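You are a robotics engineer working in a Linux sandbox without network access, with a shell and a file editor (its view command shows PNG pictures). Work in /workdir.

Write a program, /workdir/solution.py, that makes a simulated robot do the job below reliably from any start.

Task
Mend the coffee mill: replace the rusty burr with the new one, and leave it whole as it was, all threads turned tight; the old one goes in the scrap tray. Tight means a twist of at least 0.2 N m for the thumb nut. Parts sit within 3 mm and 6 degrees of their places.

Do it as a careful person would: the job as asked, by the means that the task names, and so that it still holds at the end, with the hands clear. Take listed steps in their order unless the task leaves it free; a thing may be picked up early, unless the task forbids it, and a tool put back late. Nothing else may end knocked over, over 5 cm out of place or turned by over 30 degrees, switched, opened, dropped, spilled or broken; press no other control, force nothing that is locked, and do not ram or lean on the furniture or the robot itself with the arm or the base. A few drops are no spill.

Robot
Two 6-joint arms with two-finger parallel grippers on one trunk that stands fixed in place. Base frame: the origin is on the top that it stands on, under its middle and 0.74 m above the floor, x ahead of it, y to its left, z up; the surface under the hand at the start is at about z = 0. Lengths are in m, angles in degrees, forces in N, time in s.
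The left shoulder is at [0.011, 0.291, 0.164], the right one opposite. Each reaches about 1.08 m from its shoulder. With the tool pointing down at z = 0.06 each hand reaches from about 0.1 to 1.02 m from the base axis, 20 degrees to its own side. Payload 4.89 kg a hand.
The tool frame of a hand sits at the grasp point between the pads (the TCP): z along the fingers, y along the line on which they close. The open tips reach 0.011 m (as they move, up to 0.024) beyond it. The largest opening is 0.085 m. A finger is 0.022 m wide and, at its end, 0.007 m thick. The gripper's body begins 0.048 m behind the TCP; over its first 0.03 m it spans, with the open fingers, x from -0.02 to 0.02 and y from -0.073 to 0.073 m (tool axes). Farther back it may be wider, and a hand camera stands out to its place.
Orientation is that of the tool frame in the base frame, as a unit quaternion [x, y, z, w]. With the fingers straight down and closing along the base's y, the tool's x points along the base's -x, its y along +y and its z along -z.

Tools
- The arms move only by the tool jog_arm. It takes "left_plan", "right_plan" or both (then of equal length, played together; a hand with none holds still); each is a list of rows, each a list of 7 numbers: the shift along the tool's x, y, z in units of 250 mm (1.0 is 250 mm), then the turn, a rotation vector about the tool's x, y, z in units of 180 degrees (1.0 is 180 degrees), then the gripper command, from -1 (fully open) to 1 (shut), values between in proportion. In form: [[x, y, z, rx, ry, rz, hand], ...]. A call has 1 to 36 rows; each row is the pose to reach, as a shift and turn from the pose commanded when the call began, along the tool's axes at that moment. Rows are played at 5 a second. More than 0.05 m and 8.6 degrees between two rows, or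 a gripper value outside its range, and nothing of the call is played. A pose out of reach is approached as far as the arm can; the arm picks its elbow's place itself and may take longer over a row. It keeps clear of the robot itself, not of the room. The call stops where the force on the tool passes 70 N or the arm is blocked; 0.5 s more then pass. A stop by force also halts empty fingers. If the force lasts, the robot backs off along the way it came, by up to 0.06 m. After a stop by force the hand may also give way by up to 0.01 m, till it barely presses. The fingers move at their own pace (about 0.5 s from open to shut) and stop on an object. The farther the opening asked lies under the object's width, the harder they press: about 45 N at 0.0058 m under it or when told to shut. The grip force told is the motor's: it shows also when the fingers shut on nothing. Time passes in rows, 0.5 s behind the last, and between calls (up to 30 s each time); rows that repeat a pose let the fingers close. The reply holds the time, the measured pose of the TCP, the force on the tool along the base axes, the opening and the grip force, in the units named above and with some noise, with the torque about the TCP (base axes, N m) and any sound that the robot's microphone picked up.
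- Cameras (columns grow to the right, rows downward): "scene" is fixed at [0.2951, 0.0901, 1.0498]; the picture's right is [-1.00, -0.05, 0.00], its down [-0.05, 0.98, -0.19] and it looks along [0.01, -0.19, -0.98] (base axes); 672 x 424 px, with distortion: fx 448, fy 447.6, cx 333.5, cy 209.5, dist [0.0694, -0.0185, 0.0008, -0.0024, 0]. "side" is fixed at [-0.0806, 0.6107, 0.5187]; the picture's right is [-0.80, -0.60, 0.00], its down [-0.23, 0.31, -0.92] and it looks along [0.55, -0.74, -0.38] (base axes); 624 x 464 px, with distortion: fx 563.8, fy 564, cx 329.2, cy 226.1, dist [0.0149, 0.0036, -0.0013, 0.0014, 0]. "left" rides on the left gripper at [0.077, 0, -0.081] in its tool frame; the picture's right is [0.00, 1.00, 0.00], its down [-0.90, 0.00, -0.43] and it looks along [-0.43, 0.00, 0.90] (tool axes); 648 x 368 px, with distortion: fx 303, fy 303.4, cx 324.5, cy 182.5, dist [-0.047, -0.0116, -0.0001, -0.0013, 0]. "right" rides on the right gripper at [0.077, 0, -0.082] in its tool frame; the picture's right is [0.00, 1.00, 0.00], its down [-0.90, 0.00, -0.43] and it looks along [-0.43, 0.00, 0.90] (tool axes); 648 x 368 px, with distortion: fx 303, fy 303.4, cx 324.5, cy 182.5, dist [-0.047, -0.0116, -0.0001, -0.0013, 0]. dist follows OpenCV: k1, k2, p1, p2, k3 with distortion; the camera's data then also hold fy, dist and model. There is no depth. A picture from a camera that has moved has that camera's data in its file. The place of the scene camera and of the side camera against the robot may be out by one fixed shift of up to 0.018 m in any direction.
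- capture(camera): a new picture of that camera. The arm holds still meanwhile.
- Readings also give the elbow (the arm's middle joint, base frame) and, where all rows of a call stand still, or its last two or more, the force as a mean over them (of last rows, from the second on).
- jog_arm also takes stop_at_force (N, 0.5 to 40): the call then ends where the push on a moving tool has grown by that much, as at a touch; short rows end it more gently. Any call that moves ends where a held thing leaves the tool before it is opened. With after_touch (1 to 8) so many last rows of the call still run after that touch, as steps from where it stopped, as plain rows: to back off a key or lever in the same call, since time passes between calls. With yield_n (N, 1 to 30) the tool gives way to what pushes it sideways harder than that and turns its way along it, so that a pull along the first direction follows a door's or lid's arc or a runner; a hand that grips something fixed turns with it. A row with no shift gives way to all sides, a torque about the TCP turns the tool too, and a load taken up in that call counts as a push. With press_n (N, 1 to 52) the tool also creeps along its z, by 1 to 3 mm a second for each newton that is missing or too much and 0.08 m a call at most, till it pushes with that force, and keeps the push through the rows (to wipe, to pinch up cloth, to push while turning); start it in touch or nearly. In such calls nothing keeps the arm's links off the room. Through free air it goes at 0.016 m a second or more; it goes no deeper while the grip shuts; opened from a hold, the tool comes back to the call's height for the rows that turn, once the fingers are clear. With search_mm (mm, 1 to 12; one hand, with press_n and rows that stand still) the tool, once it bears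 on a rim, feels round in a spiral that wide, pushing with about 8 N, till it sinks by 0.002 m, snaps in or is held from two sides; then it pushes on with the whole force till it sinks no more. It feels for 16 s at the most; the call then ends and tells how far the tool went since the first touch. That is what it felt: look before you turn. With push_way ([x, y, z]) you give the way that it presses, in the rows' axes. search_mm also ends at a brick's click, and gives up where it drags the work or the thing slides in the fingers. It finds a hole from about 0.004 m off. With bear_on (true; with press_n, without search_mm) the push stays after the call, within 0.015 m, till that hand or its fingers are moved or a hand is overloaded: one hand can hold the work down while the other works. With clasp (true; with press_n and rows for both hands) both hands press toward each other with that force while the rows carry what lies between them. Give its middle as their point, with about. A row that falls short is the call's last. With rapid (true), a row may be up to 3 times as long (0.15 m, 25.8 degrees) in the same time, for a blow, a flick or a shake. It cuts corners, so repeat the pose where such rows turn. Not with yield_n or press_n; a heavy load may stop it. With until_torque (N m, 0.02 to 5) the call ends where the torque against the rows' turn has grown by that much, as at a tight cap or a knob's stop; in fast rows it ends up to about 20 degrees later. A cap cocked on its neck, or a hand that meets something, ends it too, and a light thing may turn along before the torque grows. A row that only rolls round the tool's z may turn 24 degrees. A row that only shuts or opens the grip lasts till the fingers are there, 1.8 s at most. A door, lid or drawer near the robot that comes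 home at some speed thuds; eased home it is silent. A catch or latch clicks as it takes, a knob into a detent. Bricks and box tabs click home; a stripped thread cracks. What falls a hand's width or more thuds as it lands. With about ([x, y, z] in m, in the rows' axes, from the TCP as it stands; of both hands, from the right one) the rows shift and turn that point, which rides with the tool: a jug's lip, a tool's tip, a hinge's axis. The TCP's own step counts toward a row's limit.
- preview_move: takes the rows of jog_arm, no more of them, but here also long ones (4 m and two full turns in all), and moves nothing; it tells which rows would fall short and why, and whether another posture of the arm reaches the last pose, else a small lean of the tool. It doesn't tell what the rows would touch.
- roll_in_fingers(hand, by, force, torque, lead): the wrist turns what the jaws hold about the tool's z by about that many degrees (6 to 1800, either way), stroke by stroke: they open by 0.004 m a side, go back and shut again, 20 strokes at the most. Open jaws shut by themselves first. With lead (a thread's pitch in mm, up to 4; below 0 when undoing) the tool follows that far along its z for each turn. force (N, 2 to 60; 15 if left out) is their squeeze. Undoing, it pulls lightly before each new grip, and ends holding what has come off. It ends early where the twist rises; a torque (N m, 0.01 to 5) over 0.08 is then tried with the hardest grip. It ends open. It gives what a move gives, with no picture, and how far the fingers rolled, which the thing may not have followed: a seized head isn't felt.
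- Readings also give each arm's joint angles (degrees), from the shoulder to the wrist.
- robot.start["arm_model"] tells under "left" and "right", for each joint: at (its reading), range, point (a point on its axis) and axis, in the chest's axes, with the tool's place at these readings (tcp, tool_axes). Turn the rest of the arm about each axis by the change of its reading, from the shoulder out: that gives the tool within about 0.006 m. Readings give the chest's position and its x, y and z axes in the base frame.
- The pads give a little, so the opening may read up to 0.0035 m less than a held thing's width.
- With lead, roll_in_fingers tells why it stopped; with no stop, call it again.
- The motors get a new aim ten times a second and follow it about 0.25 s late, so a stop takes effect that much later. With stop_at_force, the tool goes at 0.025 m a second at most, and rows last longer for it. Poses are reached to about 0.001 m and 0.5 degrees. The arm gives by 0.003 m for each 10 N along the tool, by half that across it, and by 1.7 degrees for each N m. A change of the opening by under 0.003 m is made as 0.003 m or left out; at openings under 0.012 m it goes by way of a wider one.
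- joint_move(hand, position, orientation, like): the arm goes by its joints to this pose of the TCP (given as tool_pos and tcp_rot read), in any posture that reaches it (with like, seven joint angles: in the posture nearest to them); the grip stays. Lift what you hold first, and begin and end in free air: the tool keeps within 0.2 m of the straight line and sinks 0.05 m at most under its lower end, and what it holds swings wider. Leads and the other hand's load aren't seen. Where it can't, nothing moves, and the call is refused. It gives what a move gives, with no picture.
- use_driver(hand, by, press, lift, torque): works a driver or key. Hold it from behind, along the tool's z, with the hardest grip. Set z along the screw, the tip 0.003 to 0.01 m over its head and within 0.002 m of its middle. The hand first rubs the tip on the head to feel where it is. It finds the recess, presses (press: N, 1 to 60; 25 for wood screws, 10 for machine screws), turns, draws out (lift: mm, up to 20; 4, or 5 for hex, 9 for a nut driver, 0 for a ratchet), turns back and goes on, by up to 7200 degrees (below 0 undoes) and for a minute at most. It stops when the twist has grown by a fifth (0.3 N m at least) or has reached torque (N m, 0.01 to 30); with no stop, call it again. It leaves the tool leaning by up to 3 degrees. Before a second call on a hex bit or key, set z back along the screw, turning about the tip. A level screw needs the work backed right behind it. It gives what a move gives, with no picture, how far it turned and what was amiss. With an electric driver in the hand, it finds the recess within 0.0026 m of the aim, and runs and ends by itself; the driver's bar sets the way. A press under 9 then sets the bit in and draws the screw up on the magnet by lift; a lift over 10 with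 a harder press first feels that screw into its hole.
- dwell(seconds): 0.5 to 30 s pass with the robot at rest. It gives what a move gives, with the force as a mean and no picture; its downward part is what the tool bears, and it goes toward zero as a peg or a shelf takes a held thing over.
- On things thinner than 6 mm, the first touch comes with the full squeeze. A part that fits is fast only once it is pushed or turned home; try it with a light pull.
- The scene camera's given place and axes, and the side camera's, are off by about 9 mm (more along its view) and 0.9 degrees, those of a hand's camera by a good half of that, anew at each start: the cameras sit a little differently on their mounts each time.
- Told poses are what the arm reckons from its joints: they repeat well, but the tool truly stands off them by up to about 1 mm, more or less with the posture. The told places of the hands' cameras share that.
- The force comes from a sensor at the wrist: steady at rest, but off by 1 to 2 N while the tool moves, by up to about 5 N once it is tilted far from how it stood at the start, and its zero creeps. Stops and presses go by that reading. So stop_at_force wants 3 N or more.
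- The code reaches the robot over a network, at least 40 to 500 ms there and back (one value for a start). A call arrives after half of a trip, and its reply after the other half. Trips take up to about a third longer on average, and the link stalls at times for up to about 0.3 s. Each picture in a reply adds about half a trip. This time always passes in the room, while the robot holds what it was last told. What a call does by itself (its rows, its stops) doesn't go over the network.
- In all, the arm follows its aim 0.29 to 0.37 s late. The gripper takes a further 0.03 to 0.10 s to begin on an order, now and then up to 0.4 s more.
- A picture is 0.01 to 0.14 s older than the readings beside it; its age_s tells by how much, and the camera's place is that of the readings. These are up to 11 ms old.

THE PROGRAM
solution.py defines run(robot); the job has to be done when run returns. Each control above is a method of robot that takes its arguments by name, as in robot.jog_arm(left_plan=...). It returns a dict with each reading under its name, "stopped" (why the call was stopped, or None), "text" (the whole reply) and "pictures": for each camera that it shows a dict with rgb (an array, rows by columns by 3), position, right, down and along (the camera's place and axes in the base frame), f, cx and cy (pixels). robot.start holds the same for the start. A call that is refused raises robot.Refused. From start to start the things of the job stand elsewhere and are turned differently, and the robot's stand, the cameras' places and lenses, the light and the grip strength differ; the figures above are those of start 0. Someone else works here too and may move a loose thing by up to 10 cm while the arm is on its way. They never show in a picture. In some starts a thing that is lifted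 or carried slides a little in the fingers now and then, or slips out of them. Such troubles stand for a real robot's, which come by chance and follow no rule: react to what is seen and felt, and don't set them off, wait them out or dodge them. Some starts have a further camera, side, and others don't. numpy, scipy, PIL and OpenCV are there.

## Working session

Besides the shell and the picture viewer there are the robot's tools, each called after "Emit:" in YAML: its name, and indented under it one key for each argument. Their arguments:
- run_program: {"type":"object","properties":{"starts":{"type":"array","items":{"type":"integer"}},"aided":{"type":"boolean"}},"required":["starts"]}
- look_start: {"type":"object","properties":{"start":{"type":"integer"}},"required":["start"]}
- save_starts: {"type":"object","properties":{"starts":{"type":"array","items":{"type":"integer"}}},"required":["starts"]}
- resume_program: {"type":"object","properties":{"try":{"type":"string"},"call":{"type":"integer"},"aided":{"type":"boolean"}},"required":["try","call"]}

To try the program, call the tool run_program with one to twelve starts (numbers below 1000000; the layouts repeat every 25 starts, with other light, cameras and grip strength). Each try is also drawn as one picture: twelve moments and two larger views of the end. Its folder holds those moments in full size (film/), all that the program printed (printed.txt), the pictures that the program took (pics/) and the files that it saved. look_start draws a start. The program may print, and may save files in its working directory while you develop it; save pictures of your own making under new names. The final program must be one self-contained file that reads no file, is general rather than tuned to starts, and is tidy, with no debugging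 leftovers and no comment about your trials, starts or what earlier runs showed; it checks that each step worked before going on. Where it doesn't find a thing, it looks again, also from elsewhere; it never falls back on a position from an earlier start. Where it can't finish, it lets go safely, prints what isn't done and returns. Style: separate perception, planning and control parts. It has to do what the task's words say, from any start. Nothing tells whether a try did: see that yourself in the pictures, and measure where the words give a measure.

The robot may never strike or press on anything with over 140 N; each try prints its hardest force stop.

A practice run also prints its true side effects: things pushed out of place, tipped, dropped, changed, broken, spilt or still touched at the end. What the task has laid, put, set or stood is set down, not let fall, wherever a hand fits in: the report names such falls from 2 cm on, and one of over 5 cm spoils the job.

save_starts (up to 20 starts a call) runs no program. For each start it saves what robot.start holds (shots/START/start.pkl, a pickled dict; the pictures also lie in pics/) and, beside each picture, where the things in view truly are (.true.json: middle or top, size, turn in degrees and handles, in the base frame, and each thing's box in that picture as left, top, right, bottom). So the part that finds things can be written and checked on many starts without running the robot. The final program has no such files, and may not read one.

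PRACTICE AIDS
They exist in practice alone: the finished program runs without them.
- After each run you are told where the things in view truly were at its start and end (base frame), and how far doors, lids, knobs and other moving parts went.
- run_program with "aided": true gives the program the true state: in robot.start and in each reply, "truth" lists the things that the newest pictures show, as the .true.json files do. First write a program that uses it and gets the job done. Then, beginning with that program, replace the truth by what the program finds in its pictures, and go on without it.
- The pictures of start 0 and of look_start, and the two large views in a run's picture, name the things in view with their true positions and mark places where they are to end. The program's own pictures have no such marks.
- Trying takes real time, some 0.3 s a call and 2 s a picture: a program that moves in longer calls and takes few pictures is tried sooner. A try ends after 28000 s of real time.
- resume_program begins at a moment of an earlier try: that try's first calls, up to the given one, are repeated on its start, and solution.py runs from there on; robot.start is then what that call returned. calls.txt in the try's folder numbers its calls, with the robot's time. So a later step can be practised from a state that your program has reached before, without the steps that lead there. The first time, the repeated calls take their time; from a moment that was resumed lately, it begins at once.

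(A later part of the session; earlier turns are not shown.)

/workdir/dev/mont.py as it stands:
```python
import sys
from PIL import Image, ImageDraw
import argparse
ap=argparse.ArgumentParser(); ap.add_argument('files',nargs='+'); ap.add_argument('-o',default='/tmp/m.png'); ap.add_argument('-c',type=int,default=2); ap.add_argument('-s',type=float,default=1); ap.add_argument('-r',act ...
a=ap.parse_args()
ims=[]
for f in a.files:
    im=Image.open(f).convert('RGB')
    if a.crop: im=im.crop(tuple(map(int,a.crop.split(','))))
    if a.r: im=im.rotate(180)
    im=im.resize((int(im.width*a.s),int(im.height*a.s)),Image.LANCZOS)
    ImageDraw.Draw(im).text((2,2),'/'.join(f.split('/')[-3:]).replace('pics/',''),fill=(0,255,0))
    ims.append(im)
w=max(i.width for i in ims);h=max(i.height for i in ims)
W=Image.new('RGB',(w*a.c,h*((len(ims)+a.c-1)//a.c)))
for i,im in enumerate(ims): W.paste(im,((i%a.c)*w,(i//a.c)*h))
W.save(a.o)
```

Emit:
run_program:
  starts: [4,5,6,7,8,9,10,11,12,13,14,16]
  aided: true

```text
start 4: the program ran to its end; ended at 34 s after 18 calls; force stops 0; side effects: none; picture: runs/010_start4/film.png
truly, at the start (base frame, m): coffee mill box middle [0.189, -0.14, 0.096], turned -94.0 degrees; new burr middle [0.332, -0.251, 0.014], turned -90.0 degrees; mill hopper middle [0.189, -0.14, 0.116], turned -94.0 degrees; hopper cover middle [0.189, -0.14, 0.152], turned -94.0 degrees; mill crank middle [0.186, -0.182, 0.186], turned -94.0 degrees; thumb nut middle [0.189, -0.14, 0.193], turned -94.0 degrees; scrap tray top [0.26, 0.18, 0.004], turned -90.0 degrees; leaflet middle [0.549, -0.251, 0.133], turned -92.0 degrees
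truly, at the end (base frame, m): coffee mill box middle [0.189, -0.14, 0.096], turned -94.0 degrees; new burr middle [0.332, -0.251, 0.014], turned -90.0 degrees; mill hopper middle [0.189, -0.14, 0.116], turned -94.0 degrees; hopper cover middle [0.189, -0.14, 0.152], turned -94.0 degrees; mill crank middle [0.186, -0.182, 0.186], turned -94.0 degrees; thumb nut middle [0.189, -0.14, 0.193], turned -94.0 degrees; scrap tray top [0.26, 0.18, 0.004], turned -90.0 degrees; leaflet middle [0.549, -0.251, 0.133], turned -92.0 degrees; scrap tray middle [0.26, 0.18, 0.011], turned -90.0 degrees
left 2.2 False [-0.2  0.1 -0.3] [20.0, -8.5, 0.0, 87.9, 68.3, 86.0, 19.6] []
right 7.9 False [0.5 0.2 0.2] [71.9, -25.8, 0.0, 61.1, 35.0, 90.1, -0.1] []
left 10.9 False [-0.4  0.  -0.2] [53.6, 26.6, 0.0, 50.8, 68.6, 78.2, 52.5] []
left 13.5 False [-0.1  0.5  0.4] [61.5, 9.2, 0.0, 94.3, 103.5, 89.9, 101.4] []
left 16.7 False [-0.3 -0.3 -0.1] [59.9, 14.0, 0.0, 77.7, 76.2, 77.2, 38.4] []
left 19.9 False [0.5 0.1 0.5] [63.5, 10.9, 0.0, 94.4, 105.4, 90.0, -16.4] []
left 23.1 False [-0.3  0.3 -0.5] [65.5, 11.7, 0.0, 91.4, 103.1, 89.9, -74.3] []
[np.int64(9), np.int64(10), np.int64(8), np.int64(23), np.int64(22), np.int64(11), np.int64(21), np.int64(7), np.int64(12), np.int64(4)]
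left 31.3 False [-0.8  0.1 -0.2] [43.6, 35.4, 0.0, 90.3, 124.1, 49.2, 87.9] []
None [ 4.52233022e-04 -4.77669781e-05  2.67191917e-03]

start 5: the program ran to its end; ended at 28 s after 17 calls; force stops 0; side effects: none; picture: runs/010_start5/film.png
truly, at the start (base frame, m): coffee mill box middle [0.377, -0.014, 0.096], turned -94.0 degrees; new burr middle [0.272, -0.3, 0.014], turned 130.0 degrees; mill hopper middle [0.377, -0.014, 0.116], turned -94.0 degrees; hopper cover middle [0.377, -0.014, 0.152], turned -94.0 degrees; mill crank middle [0.374, -0.056, 0.186], turned -94.0 degrees; thumb nut middle [0.377, -0.014, 0.193], turned -94.0 degrees; scrap tray top [0.31, 0.18, 0.004], turned -90.0 degrees; leaflet middle [0.661, -0.068, 0.133], turned -86.0 degrees
truly, at the end (base frame, m): coffee mill box middle [0.377, -0.014, 0.096], turned -94.0 degrees; new burr middle [0.272, -0.3, 0.014], turned 130.0 degrees; mill hopper middle [0.377, -0.014, 0.116], turned -94.0 degrees; hopper cover middle [0.377, -0.014, 0.152], turned -94.0 degrees; mill crank middle [0.374, -0.056, 0.186], turned -94.0 degrees; thumb nut middle [0.377, -0.014, 0.193], turned -94.0 degrees; scrap tray top [0.31, 0.18, 0.004], turned -90.0 degrees
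left 1.7 False [-0.1 -0.1  0.3] [20.1, -8.4, 0.0, 87.8, 68.2, 86.0, 19.7] []
right 6.7 False [-0.1 -0.3 -0.3] [71.7, -26.0, 0.0, 61.3, 35.1, 89.8, 0.0] []
left 9.6 False [ 0.1 -0.3  0. ] [53.5, 26.9, 0.0, 50.4, 68.1, 78.1, 52.5] []
left 12.2 False [-0.7 -0.2 -0.3] [37.1, 5.2, 0.0, 99.0, 104.3, 89.6, 77.3] []
left 15.2 False [-0.5  0.2  0.1] [37.6, 10.9, 0.0, 80.6, 72.5, 84.0, 16.5] []
left 18.2 False [-0.1  0.4 -0.1] [39.4, 5.9, 0.0, 100.3, 106.3, 90.1, -40.5] []
left 21.0 False [ 0.1 -0.1  0.2] [41.7, 5.8, 0.0, 98.2, 103.9, 90.3, -98.4] []
[np.int64(1), np.int64(16), np.int64(15), np.int64(2), np.int64(14), np.int64(3), np.int64(0)]
left 26.2 False [ 0.1 -0.3 -0.2] [70.8, 37.7, 0.0, 97.9, 170.8, 112.7, -151.3] []
None [-4.15766780e-04  2.99193118e-05  3.07191917e-03]

start 6: the program crashed; ended at 25 s after 13 calls; force stops 0; side effects: none; picture: runs/010_start6/film.png
truly, at the start (base frame, m): coffee mill box middle [0.29, -0.137, 0.096], turned -119.0 degrees; new burr middle [0.192, -0.359, 0.014], turned 125.0 degrees; mill hopper middle [0.29, -0.137, 0.116], turned -119.0 degrees; hopper cover middle [0.29, -0.137, 0.152], turned -119.0 degrees; mill crank middle [0.27, -0.174, 0.186], turned -119.0 degrees; thumb nut middle [0.29, -0.137, 0.193], turned -119.0 degrees; scrap tray top [0.26, 0.18, 0.004], turned -90.0 degrees; leaflet middle [0.526, -0.069, 0.133], turned -81.0 degrees
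truly, at the end (base frame, m): coffee mill box middle [0.29, -0.137, 0.096], turned -119.0 degrees; new burr middle [0.192, -0.359, 0.014], turned 125.0 degrees; mill hopper middle [0.29, -0.137, 0.116], turned -119.0 degrees; hopper cover middle [0.29, -0.137, 0.152], turned -119.0 degrees; mill crank middle [0.27, -0.174, 0.186], turned -119.0 degrees; thumb nut middle [0.29, -0.137, 0.193], turned -119.0 degrees; scrap tray top [0.26, 0.18, 0.004], turned -90.0 degrees; leaflet middle [0.526, -0.069, 0.133], turned -81.0 degrees; scrap tray middle [0.26, 0.18, 0.011], turned -90.0 degrees
left 2.2 False [-0.2  0.3  0. ] [19.9, -8.4, 0.0, 87.9, 68.1, 85.9, 19.5] []
right 8.6 False [-0.1 -0.2 -0.2] [72.1, -25.9, 0.0, 61.2, 35.1, 90.1, -0.1] []
left 11.7 False [-0.1 -0.5 -0.5] [53.5, 27.0, 0.0, 50.3, 67.9, 78.0, 52.4] []
left 14.5 False [ 0.2 -0.1  0.3] [52.7, 13.4, 0.0, 89.3, 102.8, 90.0, 92.8] []
left 17.8 False [-0.7 -0.1  0.3] [51.9, 19.2, 0.0, 70.5, 72.3, 79.4, 30.5] []
left 21.2 False [ 0.3 -0.1  0.1] [54.7, 14.6, 0.0, 89.9, 104.7, 90.1, -25.1] []
left 24.6 False [-0.4  0.3  0.1] [56.7, 15.1, 0.0, 87.1, 102.1, 90.1, -83.4] []
[np.int64(15), np.int64(16)]
Traceback (most recent call last):
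  File "solution.py", line 682, in run
    try: _run(rec)
         ~~~~^^^^^
  File "solution.py", line 664, in run
    go(L, poses[order[0]].raised(0.07), 0.05); L.look()
    ~~^^^^^^^^^^^^^^^^^^^^^^^^^^^^^^^^^^^^^^^
  File "solution.py", line 647, in go
    rep(h, h.follow(pl.route(h, goal, op), op), goal)
                    ~~~~~~~~^^^^^^^^^^^^^
  File "solution.py", line 486, in route
    raise Trouble(f"there is no clear way for the {hand.side} arm")
<run_path>.Trouble: there is no clear way for the left arm

start 7: the program ran to its end; ended at 30 s after 17 calls; force stops 0; side effects: none; picture: runs/010_start7/film.png
truly, at the start (base frame, m): coffee mill box middle [0.363, -0.077, 0.096], turned -92.0 degrees; new burr middle [0.233, -0.155, 0.014], turned 2.0 degrees; mill hopper middle [0.363, -0.077, 0.116], turned -92.0 degrees; hopper cover middle [0.363, -0.077, 0.152], turned -92.0 degrees; mill crank middle [0.362, -0.119, 0.186], turned -92.0 degrees; thumb nut middle [0.363, -0.077, 0.193], turned -92.0 degrees; scrap tray top [0.31, 0.28, 0.004], turned -90.0 degrees; leaflet middle [0.588, -0.08, 0.133], turned -94.0 degrees
truly, at the end (base frame, m): coffee mill box middle [0.363, -0.077, 0.096], turned -92.0 degrees; new burr middle [0.233, -0.155, 0.014], turned 2.0 degrees; mill hopper middle [0.363, -0.077, 0.116], turned -92.0 degrees; hopper cover middle [0.363, -0.077, 0.152], turned -92.0 degrees; mill crank middle [0.362, -0.119, 0.186], turned -92.0 degrees; thumb nut middle [0.363, -0.077, 0.193], turned -92.0 degrees; scrap tray top [0.31, 0.28, 0.004], turned -90.0 degrees; leaflet middle [0.588, -0.08, 0.133], turned -94.0 degrees; scrap tray middle [0.31, 0.28, 0.011], turned -90.0 degrees
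left 1.8 False [-0.3 -0.6 -0.2] [20.1, -8.4, 0.0, 87.8, 68.2, 85.9, 19.6] []
right 7.5 False [ 0.4 -0.6  0.2] [71.3, -26.1, 0.0, 61.2, 35.0, 89.7, -0.7] []
left 10.6 False [-0.2  0.3 -0.1] [53.6, 26.6, 0.0, 50.8, 68.5, 78.3, 52.5] []
left 13.3 False [-0.5  0.1  0.2] [43.3, 11.1, 0.0, 91.9, 102.8, 89.9, 83.3] []
left 16.7 False [-0.1  0.7  0.2] [43.1, 17.0, 0.0, 73.2, 71.6, 82.3, 21.9] []
left 20.0 False [-0.4 -0.4  0. ] [45.5, 12.0, 0.0, 93.2, 105.3, 90.2, -34.4] []
left 23.3 False [ 0.2 -0.1 -0.3] [47.4, 12.0, 0.0, 91.0, 102.9, 90.1, -92.7] []
[np.int64(17), np.int64(13), np.int64(16), np.int64(18), np.int64(15), np.int64(14), np.int64(19), np.int64(7)]
left 27.3 False [ 0.2 -0.3  0.6] [69.2, 42.7, 0.0, 68.0, 75.1, 111.3, -26.9] []
None [ 7.85886798e-05 -2.95528806e-04  2.87191917e-03]

start 8: the program crashed; ended at 21 s after 13 calls; force stops 0; side effects: none; picture: runs/010_start8/film.png
truly, at the start (base frame, m): coffee mill box middle [0.239, -0.248, 0.096], turned -93.0 degrees; new burr middle [0.198, -0.4, 0.014], turned -76.0 degrees; mill hopper middle [0.239, -0.248, 0.116], turned -93.0 degrees; hopper cover middle [0.239, -0.248, 0.152], turned -93.0 degrees; mill crank middle [0.237, -0.289, 0.186], turned -93.0 degrees; thumb nut middle [0.239, -0.248, 0.193], turned -93.0 degrees; scrap tray top [0.26, 0.13, 0.004], turned -90.0 degrees; leaflet middle [0.52, -0.146, 0.133], turned -73.0 degrees
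truly, at the end (base frame, m): coffee mill box middle [0.239, -0.248, 0.096], turned -93.0 degrees; new burr middle [0.198, -0.4, 0.014], turned -76.0 degrees; mill hopper middle [0.239, -0.248, 0.116], turned -93.0 degrees; hopper cover middle [0.239, -0.248, 0.152], turned -93.0 degrees; mill crank middle [0.237, -0.289, 0.186], turned -93.0 degrees; thumb nut middle [0.239, -0.248, 0.193], turned -93.0 degrees; scrap tray top [0.26, 0.13, 0.004], turned -90.0 degrees; leaflet middle [0.52, -0.146, 0.133], turned -73.0 degrees
left 2.1 False [-0.8 -0.6  0. ] [20.0, -8.3, 0.0, 87.7, 68.0, 85.8, 19.7] []
right 7.3 False [0.5 0.2 0.5] [71.6, -26.0, 0.0, 61.2, 35.2, 89.9, -0.3] []
left 10.2 False [ 0.   0.2 -0.3] [53.5, 26.7, 0.0, 50.7, 68.3, 78.2, 52.5] []
left 12.6 False [-0.   0.4 -0.6] [62.1, 25.3, 0.0, 73.0, 98.4, 89.9, 102.1] []
left 15.6 False [-0.   0.5  0.6] [60.8, 31.8, 0.0, 52.4, 69.0, 77.0, 39.1] []
left 18.5 False [-0.9  0.1 -0.1] [64.0, 26.9, 0.0, 72.7, 99.5, 90.3, -16.3] []
left 21.3 False [ 0.1 -0.7  0.3] [65.4, 27.9, 0.0, 69.0, 96.9, 89.9, -74.5] []
[np.int64(5)]
Traceback (most recent call last):
  File "solution.py", line 682, in run
    try: _run(rec)
         ~~~~^^^^^
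  File "solution.py", line 664, in run
    go(L, poses[order[0]].raised(0.07), 0.05); L.look()
    ~~^^^^^^^^^^^^^^^^^^^^^^^^^^^^^^^^^^^^^^^
  File "solution.py", line 647, in go
    rep(h, h.follow(pl.route(h, goal, op), op), goal)
                    ~~~~~~~~^^^^^^^^^^^^^
  File "solution.py", line 486, in route
    raise Trouble(f"there is no clear way for the {hand.side} arm")
<run_path>.Trouble: there is no clear way for the left arm

start 9: the program ran to its end; ended at 30 s after 17 calls; force stops 0; side effects: none; picture: runs/010_start9/film.png
truly, at the start (base frame, m): coffee mill box middle [0.388, -0.038, 0.096], turned -98.0 degrees; new burr middle [0.273, -0.163, 0.014], turned 156.0 degrees; mill hopper middle [0.388, -0.038, 0.116], turned -98.0 degrees; hopper cover middle [0.388, -0.038, 0.152], turned -98.0 degrees; mill crank middle [0.383, -0.08, 0.186], turned -98.0 degrees; thumb nut middle [0.388, -0.038, 0.193], turned -98.0 degrees; scrap tray top [0.31, 0.23, 0.004], turned -90.0 degrees; leaflet middle [0.632, -0.115, 0.133], turned -99.0 degrees; scrap tray middle [0.31, 0.23, 0.011], turned -90.0 degrees
truly, at the end (base frame, m): coffee mill box middle [0.388, -0.038, 0.096], turned -98.0 degrees; new burr middle [0.273, -0.163, 0.014], turned 156.0 degrees; mill hopper middle [0.388, -0.038, 0.116], turned -98.0 degrees; hopper cover middle [0.388, -0.038, 0.152], turned -98.0 degrees; mill crank middle [0.383, -0.08, 0.186], turned -98.0 degrees; thumb nut middle [0.388, -0.038, 0.193], turned -98.0 degrees; scrap tray top [0.31, 0.23, 0.004], turned -90.0 degrees; leaflet middle [0.632, -0.115, 0.133], turned -99.0 degrees; scrap tray middle [0.31, 0.23, 0.011], turned -90.0 degrees
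left 1.8 False [ 0.  -0.2  0.7] [20.1, -8.4, 0.0, 87.7, 68.2, 86.1, 19.7] []
right 7.3 False [-0.  -0.6 -0.2] [71.5, -26.2, 0.0, 61.3, 35.2, 89.8, -0.6] []
left 10.4 False [-0.6  0.2 -0.1] [53.5, 26.6, 0.0, 50.8, 68.5, 78.0, 52.3] []
left 13.3 False [-0.5 -0.1  0.1] [38.6, 8.7, 0.0, 94.9, 103.6, 90.0, 78.6] []
left 16.7 False [-0.  -0.1  0.2] [38.7, 14.5, 0.0, 76.2, 71.9, 83.5, 17.9] []
left 20.1 False [0.2 0.2 0.7] [40.6, 9.4, 0.0, 96.3, 105.8, 90.0, -39.4] []
left 23.2 False [-0.1 -0.3  0. ] [42.7, 9.2, 0.0, 94.3, 103.6, 90.0, -97.1] []
[np.int64(7), np.int64(6), np.int64(8), np.int64(9), np.int64(3), np.int64(10), np.int64(5), np.int64(2), np.int64(4), np.int64(11), np.int64(12)]
left 27.2 False [-0.7  0.3 -0. ] [65.9, 45.9, 0.0, 62.4, 72.0, 111.0, -26.3] []
None [-0.00057177  0.00029201  0.00247192]

start 10: the program ran to its end; ended at 34 s after 17 calls; force stops 0; side effects: none; picture: runs/010_start10/film.png
truly, at the start (base frame, m): coffee mill box middle [0.184, -0.124, 0.096], turned -53.0 degrees; new burr middle [0.264, 0.097, 0.014], turned 113.0 degrees; mill hopper middle [0.184, -0.124, 0.116], turned -53.0 degrees; hopper cover middle [0.184, -0.124, 0.152], turned -53.0 degrees; mill crank middle [0.209, -0.157, 0.186], turned -53.0 degrees; thumb nut middle [0.184, -0.124, 0.193], turned -53.0 degrees; scrap tray top [0.36, 0.38, 0.004], turned -90.0 degrees; leaflet middle [0.545, 0.06, 0.133], turned -97.0 degrees
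truly, at the end (base frame, m): coffee mill box middle [0.184, -0.124, 0.096], turned -53.0 degrees; new burr middle [0.264, 0.097, 0.014], turned 113.0 degrees; mill hopper middle [0.184, -0.124, 0.116], turned -53.0 degrees; hopper cover middle [0.184, -0.124, 0.152], turned -53.0 degrees; mill crank middle [0.209, -0.157, 0.186], turned -53.0 degrees; thumb nut middle [0.184, -0.124, 0.193], turned -53.0 degrees; scrap tray top [0.36, 0.38, 0.004], turned -90.0 degrees; leaflet middle [0.545, 0.06, 0.133], turned -97.0 degrees; scrap tray middle [0.36, 0.38, 0.011], turned -90.0 degrees
left 2.1 False [-0.3  0.3  0.1] [19.9, -8.4, 0.0, 87.8, 68.1, 85.8, 19.4] []
right 8.5 False [ 0.2 -0.6  0.3] [72.0, -26.0, 0.0, 61.2, 35.2, 90.0, 0.1] []
left 11.7 False [-0.1  0.  -0.9] [53.5, 26.6, 0.0, 50.9, 68.6, 78.1, 52.8] []
left 14.8 False [-0.   0.7  0.1] [61.2, 6.9, 0.0, 97.0, 103.9, 90.1, 100.8] []
left 18.6 False [-0.   0.2 -0.4] [59.4, 11.6, 0.0, 80.8, 76.6, 77.1, 37.9] []
left 22.4 False [ 0.1  0.5 -0.2] [63.3, 8.9, 0.0, 96.9, 105.4, 90.2, -16.9] []
left 25.9 False [0.3 0.1 0.3] [65.3, 9.4, 0.0, 94.0, 103.5, 90.1, -74.7] []
[np.int64(11), np.int64(12), np.int64(13), np.int64(14), np.int64(15), np.int64(16), np.int64(17), np.int64(18), np.int64(19), np.int64(5), np.int64(20), np.int64(6), np.int64(7), np.int64(4), np.int64(10), np.int64(21), np.int64(8), np.int64(9), np.int64(3), np.int64(22)]
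left 30.6 False [-0.   0.2 -0. ] [50.6, 17.0, 0.0, 109.4, 89.9, 110.1, -24.7] []
None [ 8.52242404e-05 -1.91032257e-04  2.87191917e-03]

start 11: the program crashed; ended at 27 s after 13 calls; force stops 0; side effects: none; picture: runs/010_start11/film.png
truly, at the start (base frame, m): coffee mill box middle [0.2, -0.182, 0.096], turned -77.0 degrees; new burr middle [0.217, -0.347, 0.014], turned -151.0 degrees; mill hopper middle [0.2, -0.182, 0.116], turned -77.0 degrees; hopper cover middle [0.2, -0.182, 0.152], turned -77.0 degrees; mill crank middle [0.21, -0.222, 0.186], turned -77.0 degrees; thumb nut middle [0.2, -0.182, 0.193], turned -77.0 degrees; scrap tray top [0.26, 0.23, 0.004], turned -90.0 degrees; leaflet middle [0.48, -0.18, 0.133], turned -81.0 degrees
truly, at the end (base frame, m): coffee mill box middle [0.2, -0.182, 0.096], turned -77.0 degrees; new burr middle [0.217, -0.347, 0.014], turned -151.0 degrees; mill hopper middle [0.2, -0.182, 0.116], turned -77.0 degrees; hopper cover middle [0.2, -0.182, 0.152], turned -77.0 degrees; mill crank middle [0.21, -0.222, 0.186], turned -77.0 degrees; thumb nut middle [0.2, -0.182, 0.193], turned -77.0 degrees; scrap tray top [0.26, 0.23, 0.004], turned -90.0 degrees; leaflet middle [0.48, -0.18, 0.133], turned -81.0 degrees
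left 2.4 False [-0.2  0.1 -0.3] [19.9, -8.4, 0.0, 87.9, 68.2, 85.8, 19.5] []
right 8.9 False [ 0.3 -0.2  0.3] [71.9, -26.1, 0.0, 61.3, 35.4, 90.0, -0.2] []
left 12.1 False [-0.3  0.7  0. ] [53.4, 26.6, 0.0, 50.9, 68.4, 77.8, 52.2] []
left 15.3 False [ 0.8 -0.6  0.3] [62.6, 15.2, 0.0, 86.8, 102.1, 90.2, 102.4] []
left 19.0 False [-0.3 -0.  -0.3] [61.0, 20.3, 0.0, 69.5, 74.3, 77.0, 39.2] []
left 22.7 False [0.7 0.  0.1] [64.3, 16.8, 0.0, 87.1, 103.8, 89.9, -15.5] []
left 26.4 False [-0.5 -0.1 -0.1] [66.3, 17.7, 0.0, 83.7, 101.3, 90.1, -73.7] []
[np.int64(10), np.int64(9), np.int64(11)]
Traceback (most recent call last):
  File "solution.py", line 682, in run
    try: _run(rec)
         ~~~~^^^^^
  File "solution.py", line 664, in run
    go(L, poses[order[0]].raised(0.07), 0.05); L.look()
    ~~^^^^^^^^^^^^^^^^^^^^^^^^^^^^^^^^^^^^^^^
  File "solution.py", line 647, in go
    rep(h, h.follow(pl.route(h, goal, op), op), goal)
                    ~~~~~~~~^^^^^^^^^^^^^
  File "solution.py", line 486, in route
    raise Trouble(f"there is no clear way for the {hand.side} arm")
<run_path>.Trouble: there is no clear way for the left arm

start 12: the program ran to its end; ended at 38 s after 18 calls; force stops 0; side effects: none; picture: runs/010_start12/film.png
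truly, at the start (base frame, m): coffee mill box middle [0.436, -0.132, 0.096], turned -42.0 degrees; new burr middle [0.254, -0.343, 0.014], turned -52.0 degrees; mill hopper middle [0.436, -0.132, 0.116], turned -42.0 degrees; hopper cover middle [0.436, -0.132, 0.152], turned -42.0 degrees; mill crank middle [0.467, -0.16, 0.186], turned -42.0 degrees; thumb nut middle [0.436, -0.132, 0.193], turned -42.0 degrees; scrap tray top [0.36, 0.18, 0.004], turned -90.0 degrees; leaflet middle [0.685, -0.226, 0.133], turned -81.0 degrees; scrap tray middle [0.36, 0.18, 0.011], turned -90.0 degrees
truly, at the end (base frame, m): coffee mill box middle [0.436, -0.132, 0.096], turned -42.0 degrees; new burr middle [0.254, -0.343, 0.014], turned -52.0 degrees; mill hopper middle [0.436, -0.132, 0.116], turned -42.0 degrees; hopper cover middle [0.436, -0.132, 0.152], turned -42.0 degrees; mill crank middle [0.467, -0.16, 0.186], turned -42.0 degrees; thumb nut middle [0.436, -0.132, 0.193], turned -42.0 degrees; scrap tray top [0.36, 0.18, 0.004], turned -90.0 degrees; leaflet middle [0.685, -0.226, 0.133], turned -81.0 degrees
left 1.8 False [0.1 0.1 0.2] [19.9, -8.5, 0.0, 87.9, 68.2, 85.8, 19.5] []
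right 8.6 False [-0.2  0.5  0.4] [72.3, -25.8, 0.0, 61.1, 35.2, 90.1, 0.5] []
left 11.8 False [ 0.  -0.1 -0.5] [53.5, 26.7, 0.0, 50.8, 68.5, 78.1, 52.5] []
left 14.8 False [-0.6  0.2  0. ] [42.5, 23.1, 0.0, 76.1, 98.8, 90.1, 82.5] []
left 18.3 False [-0.1  0.3 -0.1] [42.2, 30.3, 0.0, 54.0, 65.8, 82.2, 21.0] []
left 21.9 False [ 0.  -0.2 -0.8] [44.2, 23.6, 0.0, 77.8, 101.5, 90.0, -35.6] []
left 25.4 False [0.1 0.4 0.1] [45.9, 23.4, 0.0, 75.6, 99.1, 90.0, -94.3] []
[np.int64(9), np.int64(12), np.int64(13), np.int64(8), np.int64(10), np.int64(14), np.int64(7), np.int64(3)]
left 34.4 False [-0.8  0.6 -0.4] [58.2, 37.9, 0.0, 97.0, 168.9, 65.8, 148.6] []
None [-0.00050104  0.00017606  0.00287192]

start 13: the program ran to its end; ended at 36 s after 18 calls; force stops 0; side effects: none; picture: runs/010_start13/film.png
truly, at the start (base frame, m): coffee mill box middle [0.146, -0.064, 0.096], turned -87.0 degrees; new burr middle [0.303, -0.325, 0.014], turned 66.0 degrees; mill hopper middle [0.146, -0.064, 0.116], turned -87.0 degrees; hopper cover middle [0.146, -0.064, 0.152], turned -87.0 degrees; mill crank middle [0.148, -0.106, 0.186], turned -87.0 degrees; thumb nut middle [0.146, -0.064, 0.193], turned -87.0 degrees; scrap tray top [0.21, 0.18, 0.004], turned -90.0 degrees; leaflet middle [0.458, -0.254, 0.133], turned -94.0 degrees
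truly, at the end (base frame, m): coffee mill box middle [0.146, -0.064, 0.096], turned -87.0 degrees; new burr middle [0.303, -0.325, 0.014], turned 66.0 degrees; mill hopper middle [0.146, -0.064, 0.116], turned -87.0 degrees; hopper cover middle [0.146, -0.064, 0.152], turned -87.0 degrees; mill crank middle [0.148, -0.106, 0.186], turned -87.0 degrees; thumb nut middle [0.146, -0.064, 0.193], turned -87.0 degrees; scrap tray top [0.21, 0.18, 0.004], turned -90.0 degrees; leaflet middle [0.458, -0.254, 0.133], turned -94.0 degrees
left 1.8 False [-0.2  0.3 -0.1] [19.9, -8.5, 0.0, 88.0, 68.3, 85.8, 19.5] []
right 8.1 False [-0.  -0.3  0.3] [71.5, -26.1, 0.0, 61.2, 35.1, 89.8, -0.6] []
left 11.2 False [-0.2  0.  -0.3] [53.5, 26.7, 0.0, 50.7, 68.4, 78.0, 52.3] []
left 13.9 False [0.5 0.1 0.1] [61.6, -2.3, 0.0, 106.5, 104.2, 89.9, 101.7] []
left 17.2 False [-0.7 -0.4 -0.4] [59.9, 2.2, 0.0, 91.4, 77.9, 77.3, 38.1] []
left 20.5 False [0.  0.2 0.3] [64.3, -0.4, 0.0, 107.0, 106.7, 90.4, -15.7] []
left 23.7 False [ 0.   0.3 -0.2] [66.4, 0.5, 0.0, 103.9, 104.4, 90.0, -73.6] []
[np.int64(1)]
left 33.4 False [0.4 0.1 0.4] [53.1, 37.7, 0.0, 96.5, 165.3, 61.9, 142.2] []
None [-0.00032823 -0.00049201  0.00307192]

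start 14: the program ran to its end; ended at 30 s after 17 calls; force stops 0; side effects: none; picture: runs/010_start14/film.png
truly, at the start (base frame, m): coffee mill box middle [0.264, -0.112, 0.096], turned -100.0 degrees; new burr middle [0.246, -0.295, 0.014], turned -154.0 degrees; mill hopper middle [0.264, -0.112, 0.116], turned -100.0 degrees; hopper cover middle [0.264, -0.112, 0.152], turned -100.0 degrees; mill crank middle [0.257, -0.153, 0.186], turned -100.0 degrees; thumb nut middle [0.264, -0.112, 0.193], turned -100.0 degrees; scrap tray top [0.31, 0.13, 0.004], turned -90.0 degrees; leaflet middle [0.561, -0.102, 0.133], turned -78.0 degrees; scrap tray middle [0.31, 0.13, 0.011], turned -90.0 degrees
truly, at the end (base frame, m): coffee mill box middle [0.264, -0.112, 0.096], turned -100.0 degrees; new burr middle [0.246, -0.295, 0.014], turned -154.0 degrees; mill hopper middle [0.264, -0.112, 0.116], turned -100.0 degrees; hopper cover middle [0.264, -0.112, 0.152], turned -100.0 degrees; mill crank middle [0.257, -0.153, 0.186], turned -100.0 degrees; thumb nut middle [0.264, -0.112, 0.193], turned -100.0 degrees; scrap tray top [0.31, 0.13, 0.004], turned -90.0 degrees; leaflet middle [0.561, -0.102, 0.133], turned -78.0 degrees; scrap tray middle [0.31, 0.13, 0.011], turned -90.0 degrees
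left 2.3 False [-0.4 -0.2  0. ] [20.0, -8.5, 0.0, 87.9, 68.3, 85.8, 19.7] []
right 7.8 False [-0.1  0.  -0.5] [72.0, -26.0, 0.0, 61.4, 35.3, 89.9, 0.0] []
left 10.7 False [ 0.5 -0.3 -1.2] [53.5, 26.8, 0.0, 50.6, 68.3, 78.2, 52.4] []
left 13.1 False [-0.2  0.5 -0.3] [53.3, 8.9, 0.0, 94.7, 103.7, 89.9, 93.1] []
left 16.2 False [0.2 0.1 0.3] [52.3, 14.1, 0.0, 77.2, 74.4, 79.3, 31.0] []
left 19.2 False [-0.1  0.5  0.1] [55.5, 10.4, 0.0, 95.1, 105.2, 90.2, -24.4] []
left 22.1 False [ 0.1  0.1 -0.6] [57.6, 10.7, 0.0, 92.6, 103.5, 90.2, -82.3] []
[np.int64(10), np.int64(9), np.int64(11), np.int64(8), np.int64(12)]
left 27.9 False [-0.4 -0.4 -0.1] [54.7, 51.0, 0.0, 54.5, 76.7, 59.5, 42.7] []
None [-0.00035692 -0.0002415   0.00337192]

start 16: the program crashed; ended at 24 s after 13 calls; force stops 0; side effects: none; picture: runs/010_start16/film.png
truly, at the start (base frame, m): coffee mill box middle [0.348, -0.181, 0.096], turned -125.0 degrees; new burr middle [0.29, -0.31, 0.014], turned 83.0 degrees; mill hopper middle [0.348, -0.181, 0.116], turned -125.0 degrees; hopper cover middle [0.348, -0.181, 0.152], turned -125.0 degrees; mill crank middle [0.324, -0.215, 0.186], turned -125.0 degrees; thumb nut middle [0.348, -0.181, 0.193], turned -125.0 degrees; scrap tray top [0.31, 0.13, 0.004], turned -90.0 degrees; leaflet middle [0.594, -0.194, 0.133], turned -94.0 degrees; scrap tray middle [0.31, 0.13, 0.011], turned -90.0 degrees
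truly, at the end (base frame, m): coffee mill box middle [0.348, -0.181, 0.096], turned -125.0 degrees; new burr middle [0.29, -0.31, 0.014], turned 83.0 degrees; mill hopper middle [0.348, -0.181, 0.116], turned -125.0 degrees; hopper cover middle [0.348, -0.181, 0.152], turned -125.0 degrees; mill crank middle [0.324, -0.215, 0.186], turned -125.0 degrees; thumb nut middle [0.348, -0.181, 0.193], turned -125.0 degrees; scrap tray top [0.31, 0.13, 0.004], turned -90.0 degrees; leaflet middle [0.594, -0.194, 0.133], turned -94.0 degrees; scrap tray middle [0.31, 0.13, 0.011], turned -90.0 degrees
left 2.0 False [-0.3 -0.3 -0.4] [20.1, -8.3, 0.0, 87.8, 68.1, 85.9, 19.6] []
right 8.5 False [ 0.3  0.1 -0.1] [72.4, -26.0, 0.0, 61.4, 35.5, 90.3, 0.4] []
left 11.4 False [-0.3 -0.2  0. ] [53.4, 26.6, 0.0, 50.8, 68.4, 77.9, 52.3] []
left 14.0 False [0.4 0.  0.2] [50.9, 22.4, 0.0, 77.0, 99.3, 89.8, 90.7] []
left 17.1 False [-0.1  0.4  0.2] [50.3, 29.2, 0.0, 56.0, 67.7, 79.9, 28.9] []
left 20.3 False [-0.1 -0.2  0.8] [52.8, 23.4, 0.0, 77.9, 101.3, 90.1, -26.9] []
left 23.4 False [ 0.1  0.1 -0.9] [54.5, 23.7, 0.0, 75.4, 99.2, 90.0, -85.7] []
[np.int64(6), np.int64(5)]
Traceback (most recent call last):
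  File "solution.py", line 682, in run
    try: _run(rec)
         ~~~~^^^^^
  File "solution.py", line 664, in run
    go(L, poses[order[0]].raised(0.07), 0.05); L.look()
    ~~^^^^^^^^^^^^^^^^^^^^^^^^^^^^^^^^^^^^^^^
  File "solution.py", line 647, in go
    rep(h, h.follow(pl.route(h, goal, op), op), goal)
                    ~~~~~~~~^^^^^^^^^^^^^
  File "solution.py", line 486, in route
    raise Trouble(f"there is no clear way for the {hand.side} arm")
<run_path>.Trouble: there is no clear way for the left arm
```

```bash
cd /workdir; ls runs/009_start0 runs/009_start0/pics; ls -la --time-style=full-iso runs/010*/printed.txt
```

```text
runs/009_start0:
calls.txt
film
film.png
log00.pkl
pics
printed.txt
solution.py

runs/009_start0/pics:
000_left.json
000_left.png
000_right.json
000_right.png
000_scene.json
000_scene.png
000_side.json
000_side.png
002_left.json
002_left.png
006_left.json
006_left.png
009_left.json
009_left.png
011_left.json
011_left.png
014_left.json
014_left.png
016_left.json
016_left.png
019_left.json
019_left.png
021_left.json
021_left.png
-rw-r--r-- 1 agent agent  955 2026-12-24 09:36:23.060690977 +0000 runs/010_start10/printed.txt
-rw-r--r-- 1 agent agent 1363 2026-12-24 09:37:05.847102267 +0000 runs/010_start11/printed.txt
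-rw-r--r-- 1 agent agent  774 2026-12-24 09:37:23.208693514 +0000 runs/010_start12/printed.txt
-rw-r--r-- 1 agent agent  681 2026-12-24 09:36:37.316691578 +0000 runs/010_start13/printed.txt
-rw-r--r-- 1 agent agent  736 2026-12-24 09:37:09.016692915 +0000 runs/010_start14/printed.txt
-rw-r--r-- 1 agent agent 1344 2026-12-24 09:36:14.239622174 +0000 runs/010_start16/printed.txt
-rw-r--r-- 1 agent agent  816 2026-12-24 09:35:51.816689659 +0000 runs/010_start4/printed.txt
-rw-r--r-- 1 agent agent  779 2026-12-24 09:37:03.808692696 +0000 runs/010_start5/printed.txt
-rw-r--r-- 1 agent agent 1352 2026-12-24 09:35:33.309199119 +0000 runs/010_start6/printed.txt
-rw-r--r-- 1 agent agent  798 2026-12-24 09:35:47.252689467 +0000 runs/010_start7/printed.txt
-rw-r--r-- 1 agent agent 1332 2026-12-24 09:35:31.420688799 +0000 runs/010_start8/printed.txt
-rw-r--r-- 1 agent agent  815 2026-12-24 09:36:31.848691348 +0000 runs/010_start9/printed.txt
```

```bash
cd /workdir; python3 dev/mont.py runs/009_start0/pics/0{02,06,09,11,14,16,19,21}_left.png -r -c 2; python3 dev/mont.py runs/010_start{4,5,6,7,8,9,10,11,12,13,14,16}/pics/006_left.png -r -c 3 -s 0.8 -o /tmp/m2.png
```

```text
(no output)
```

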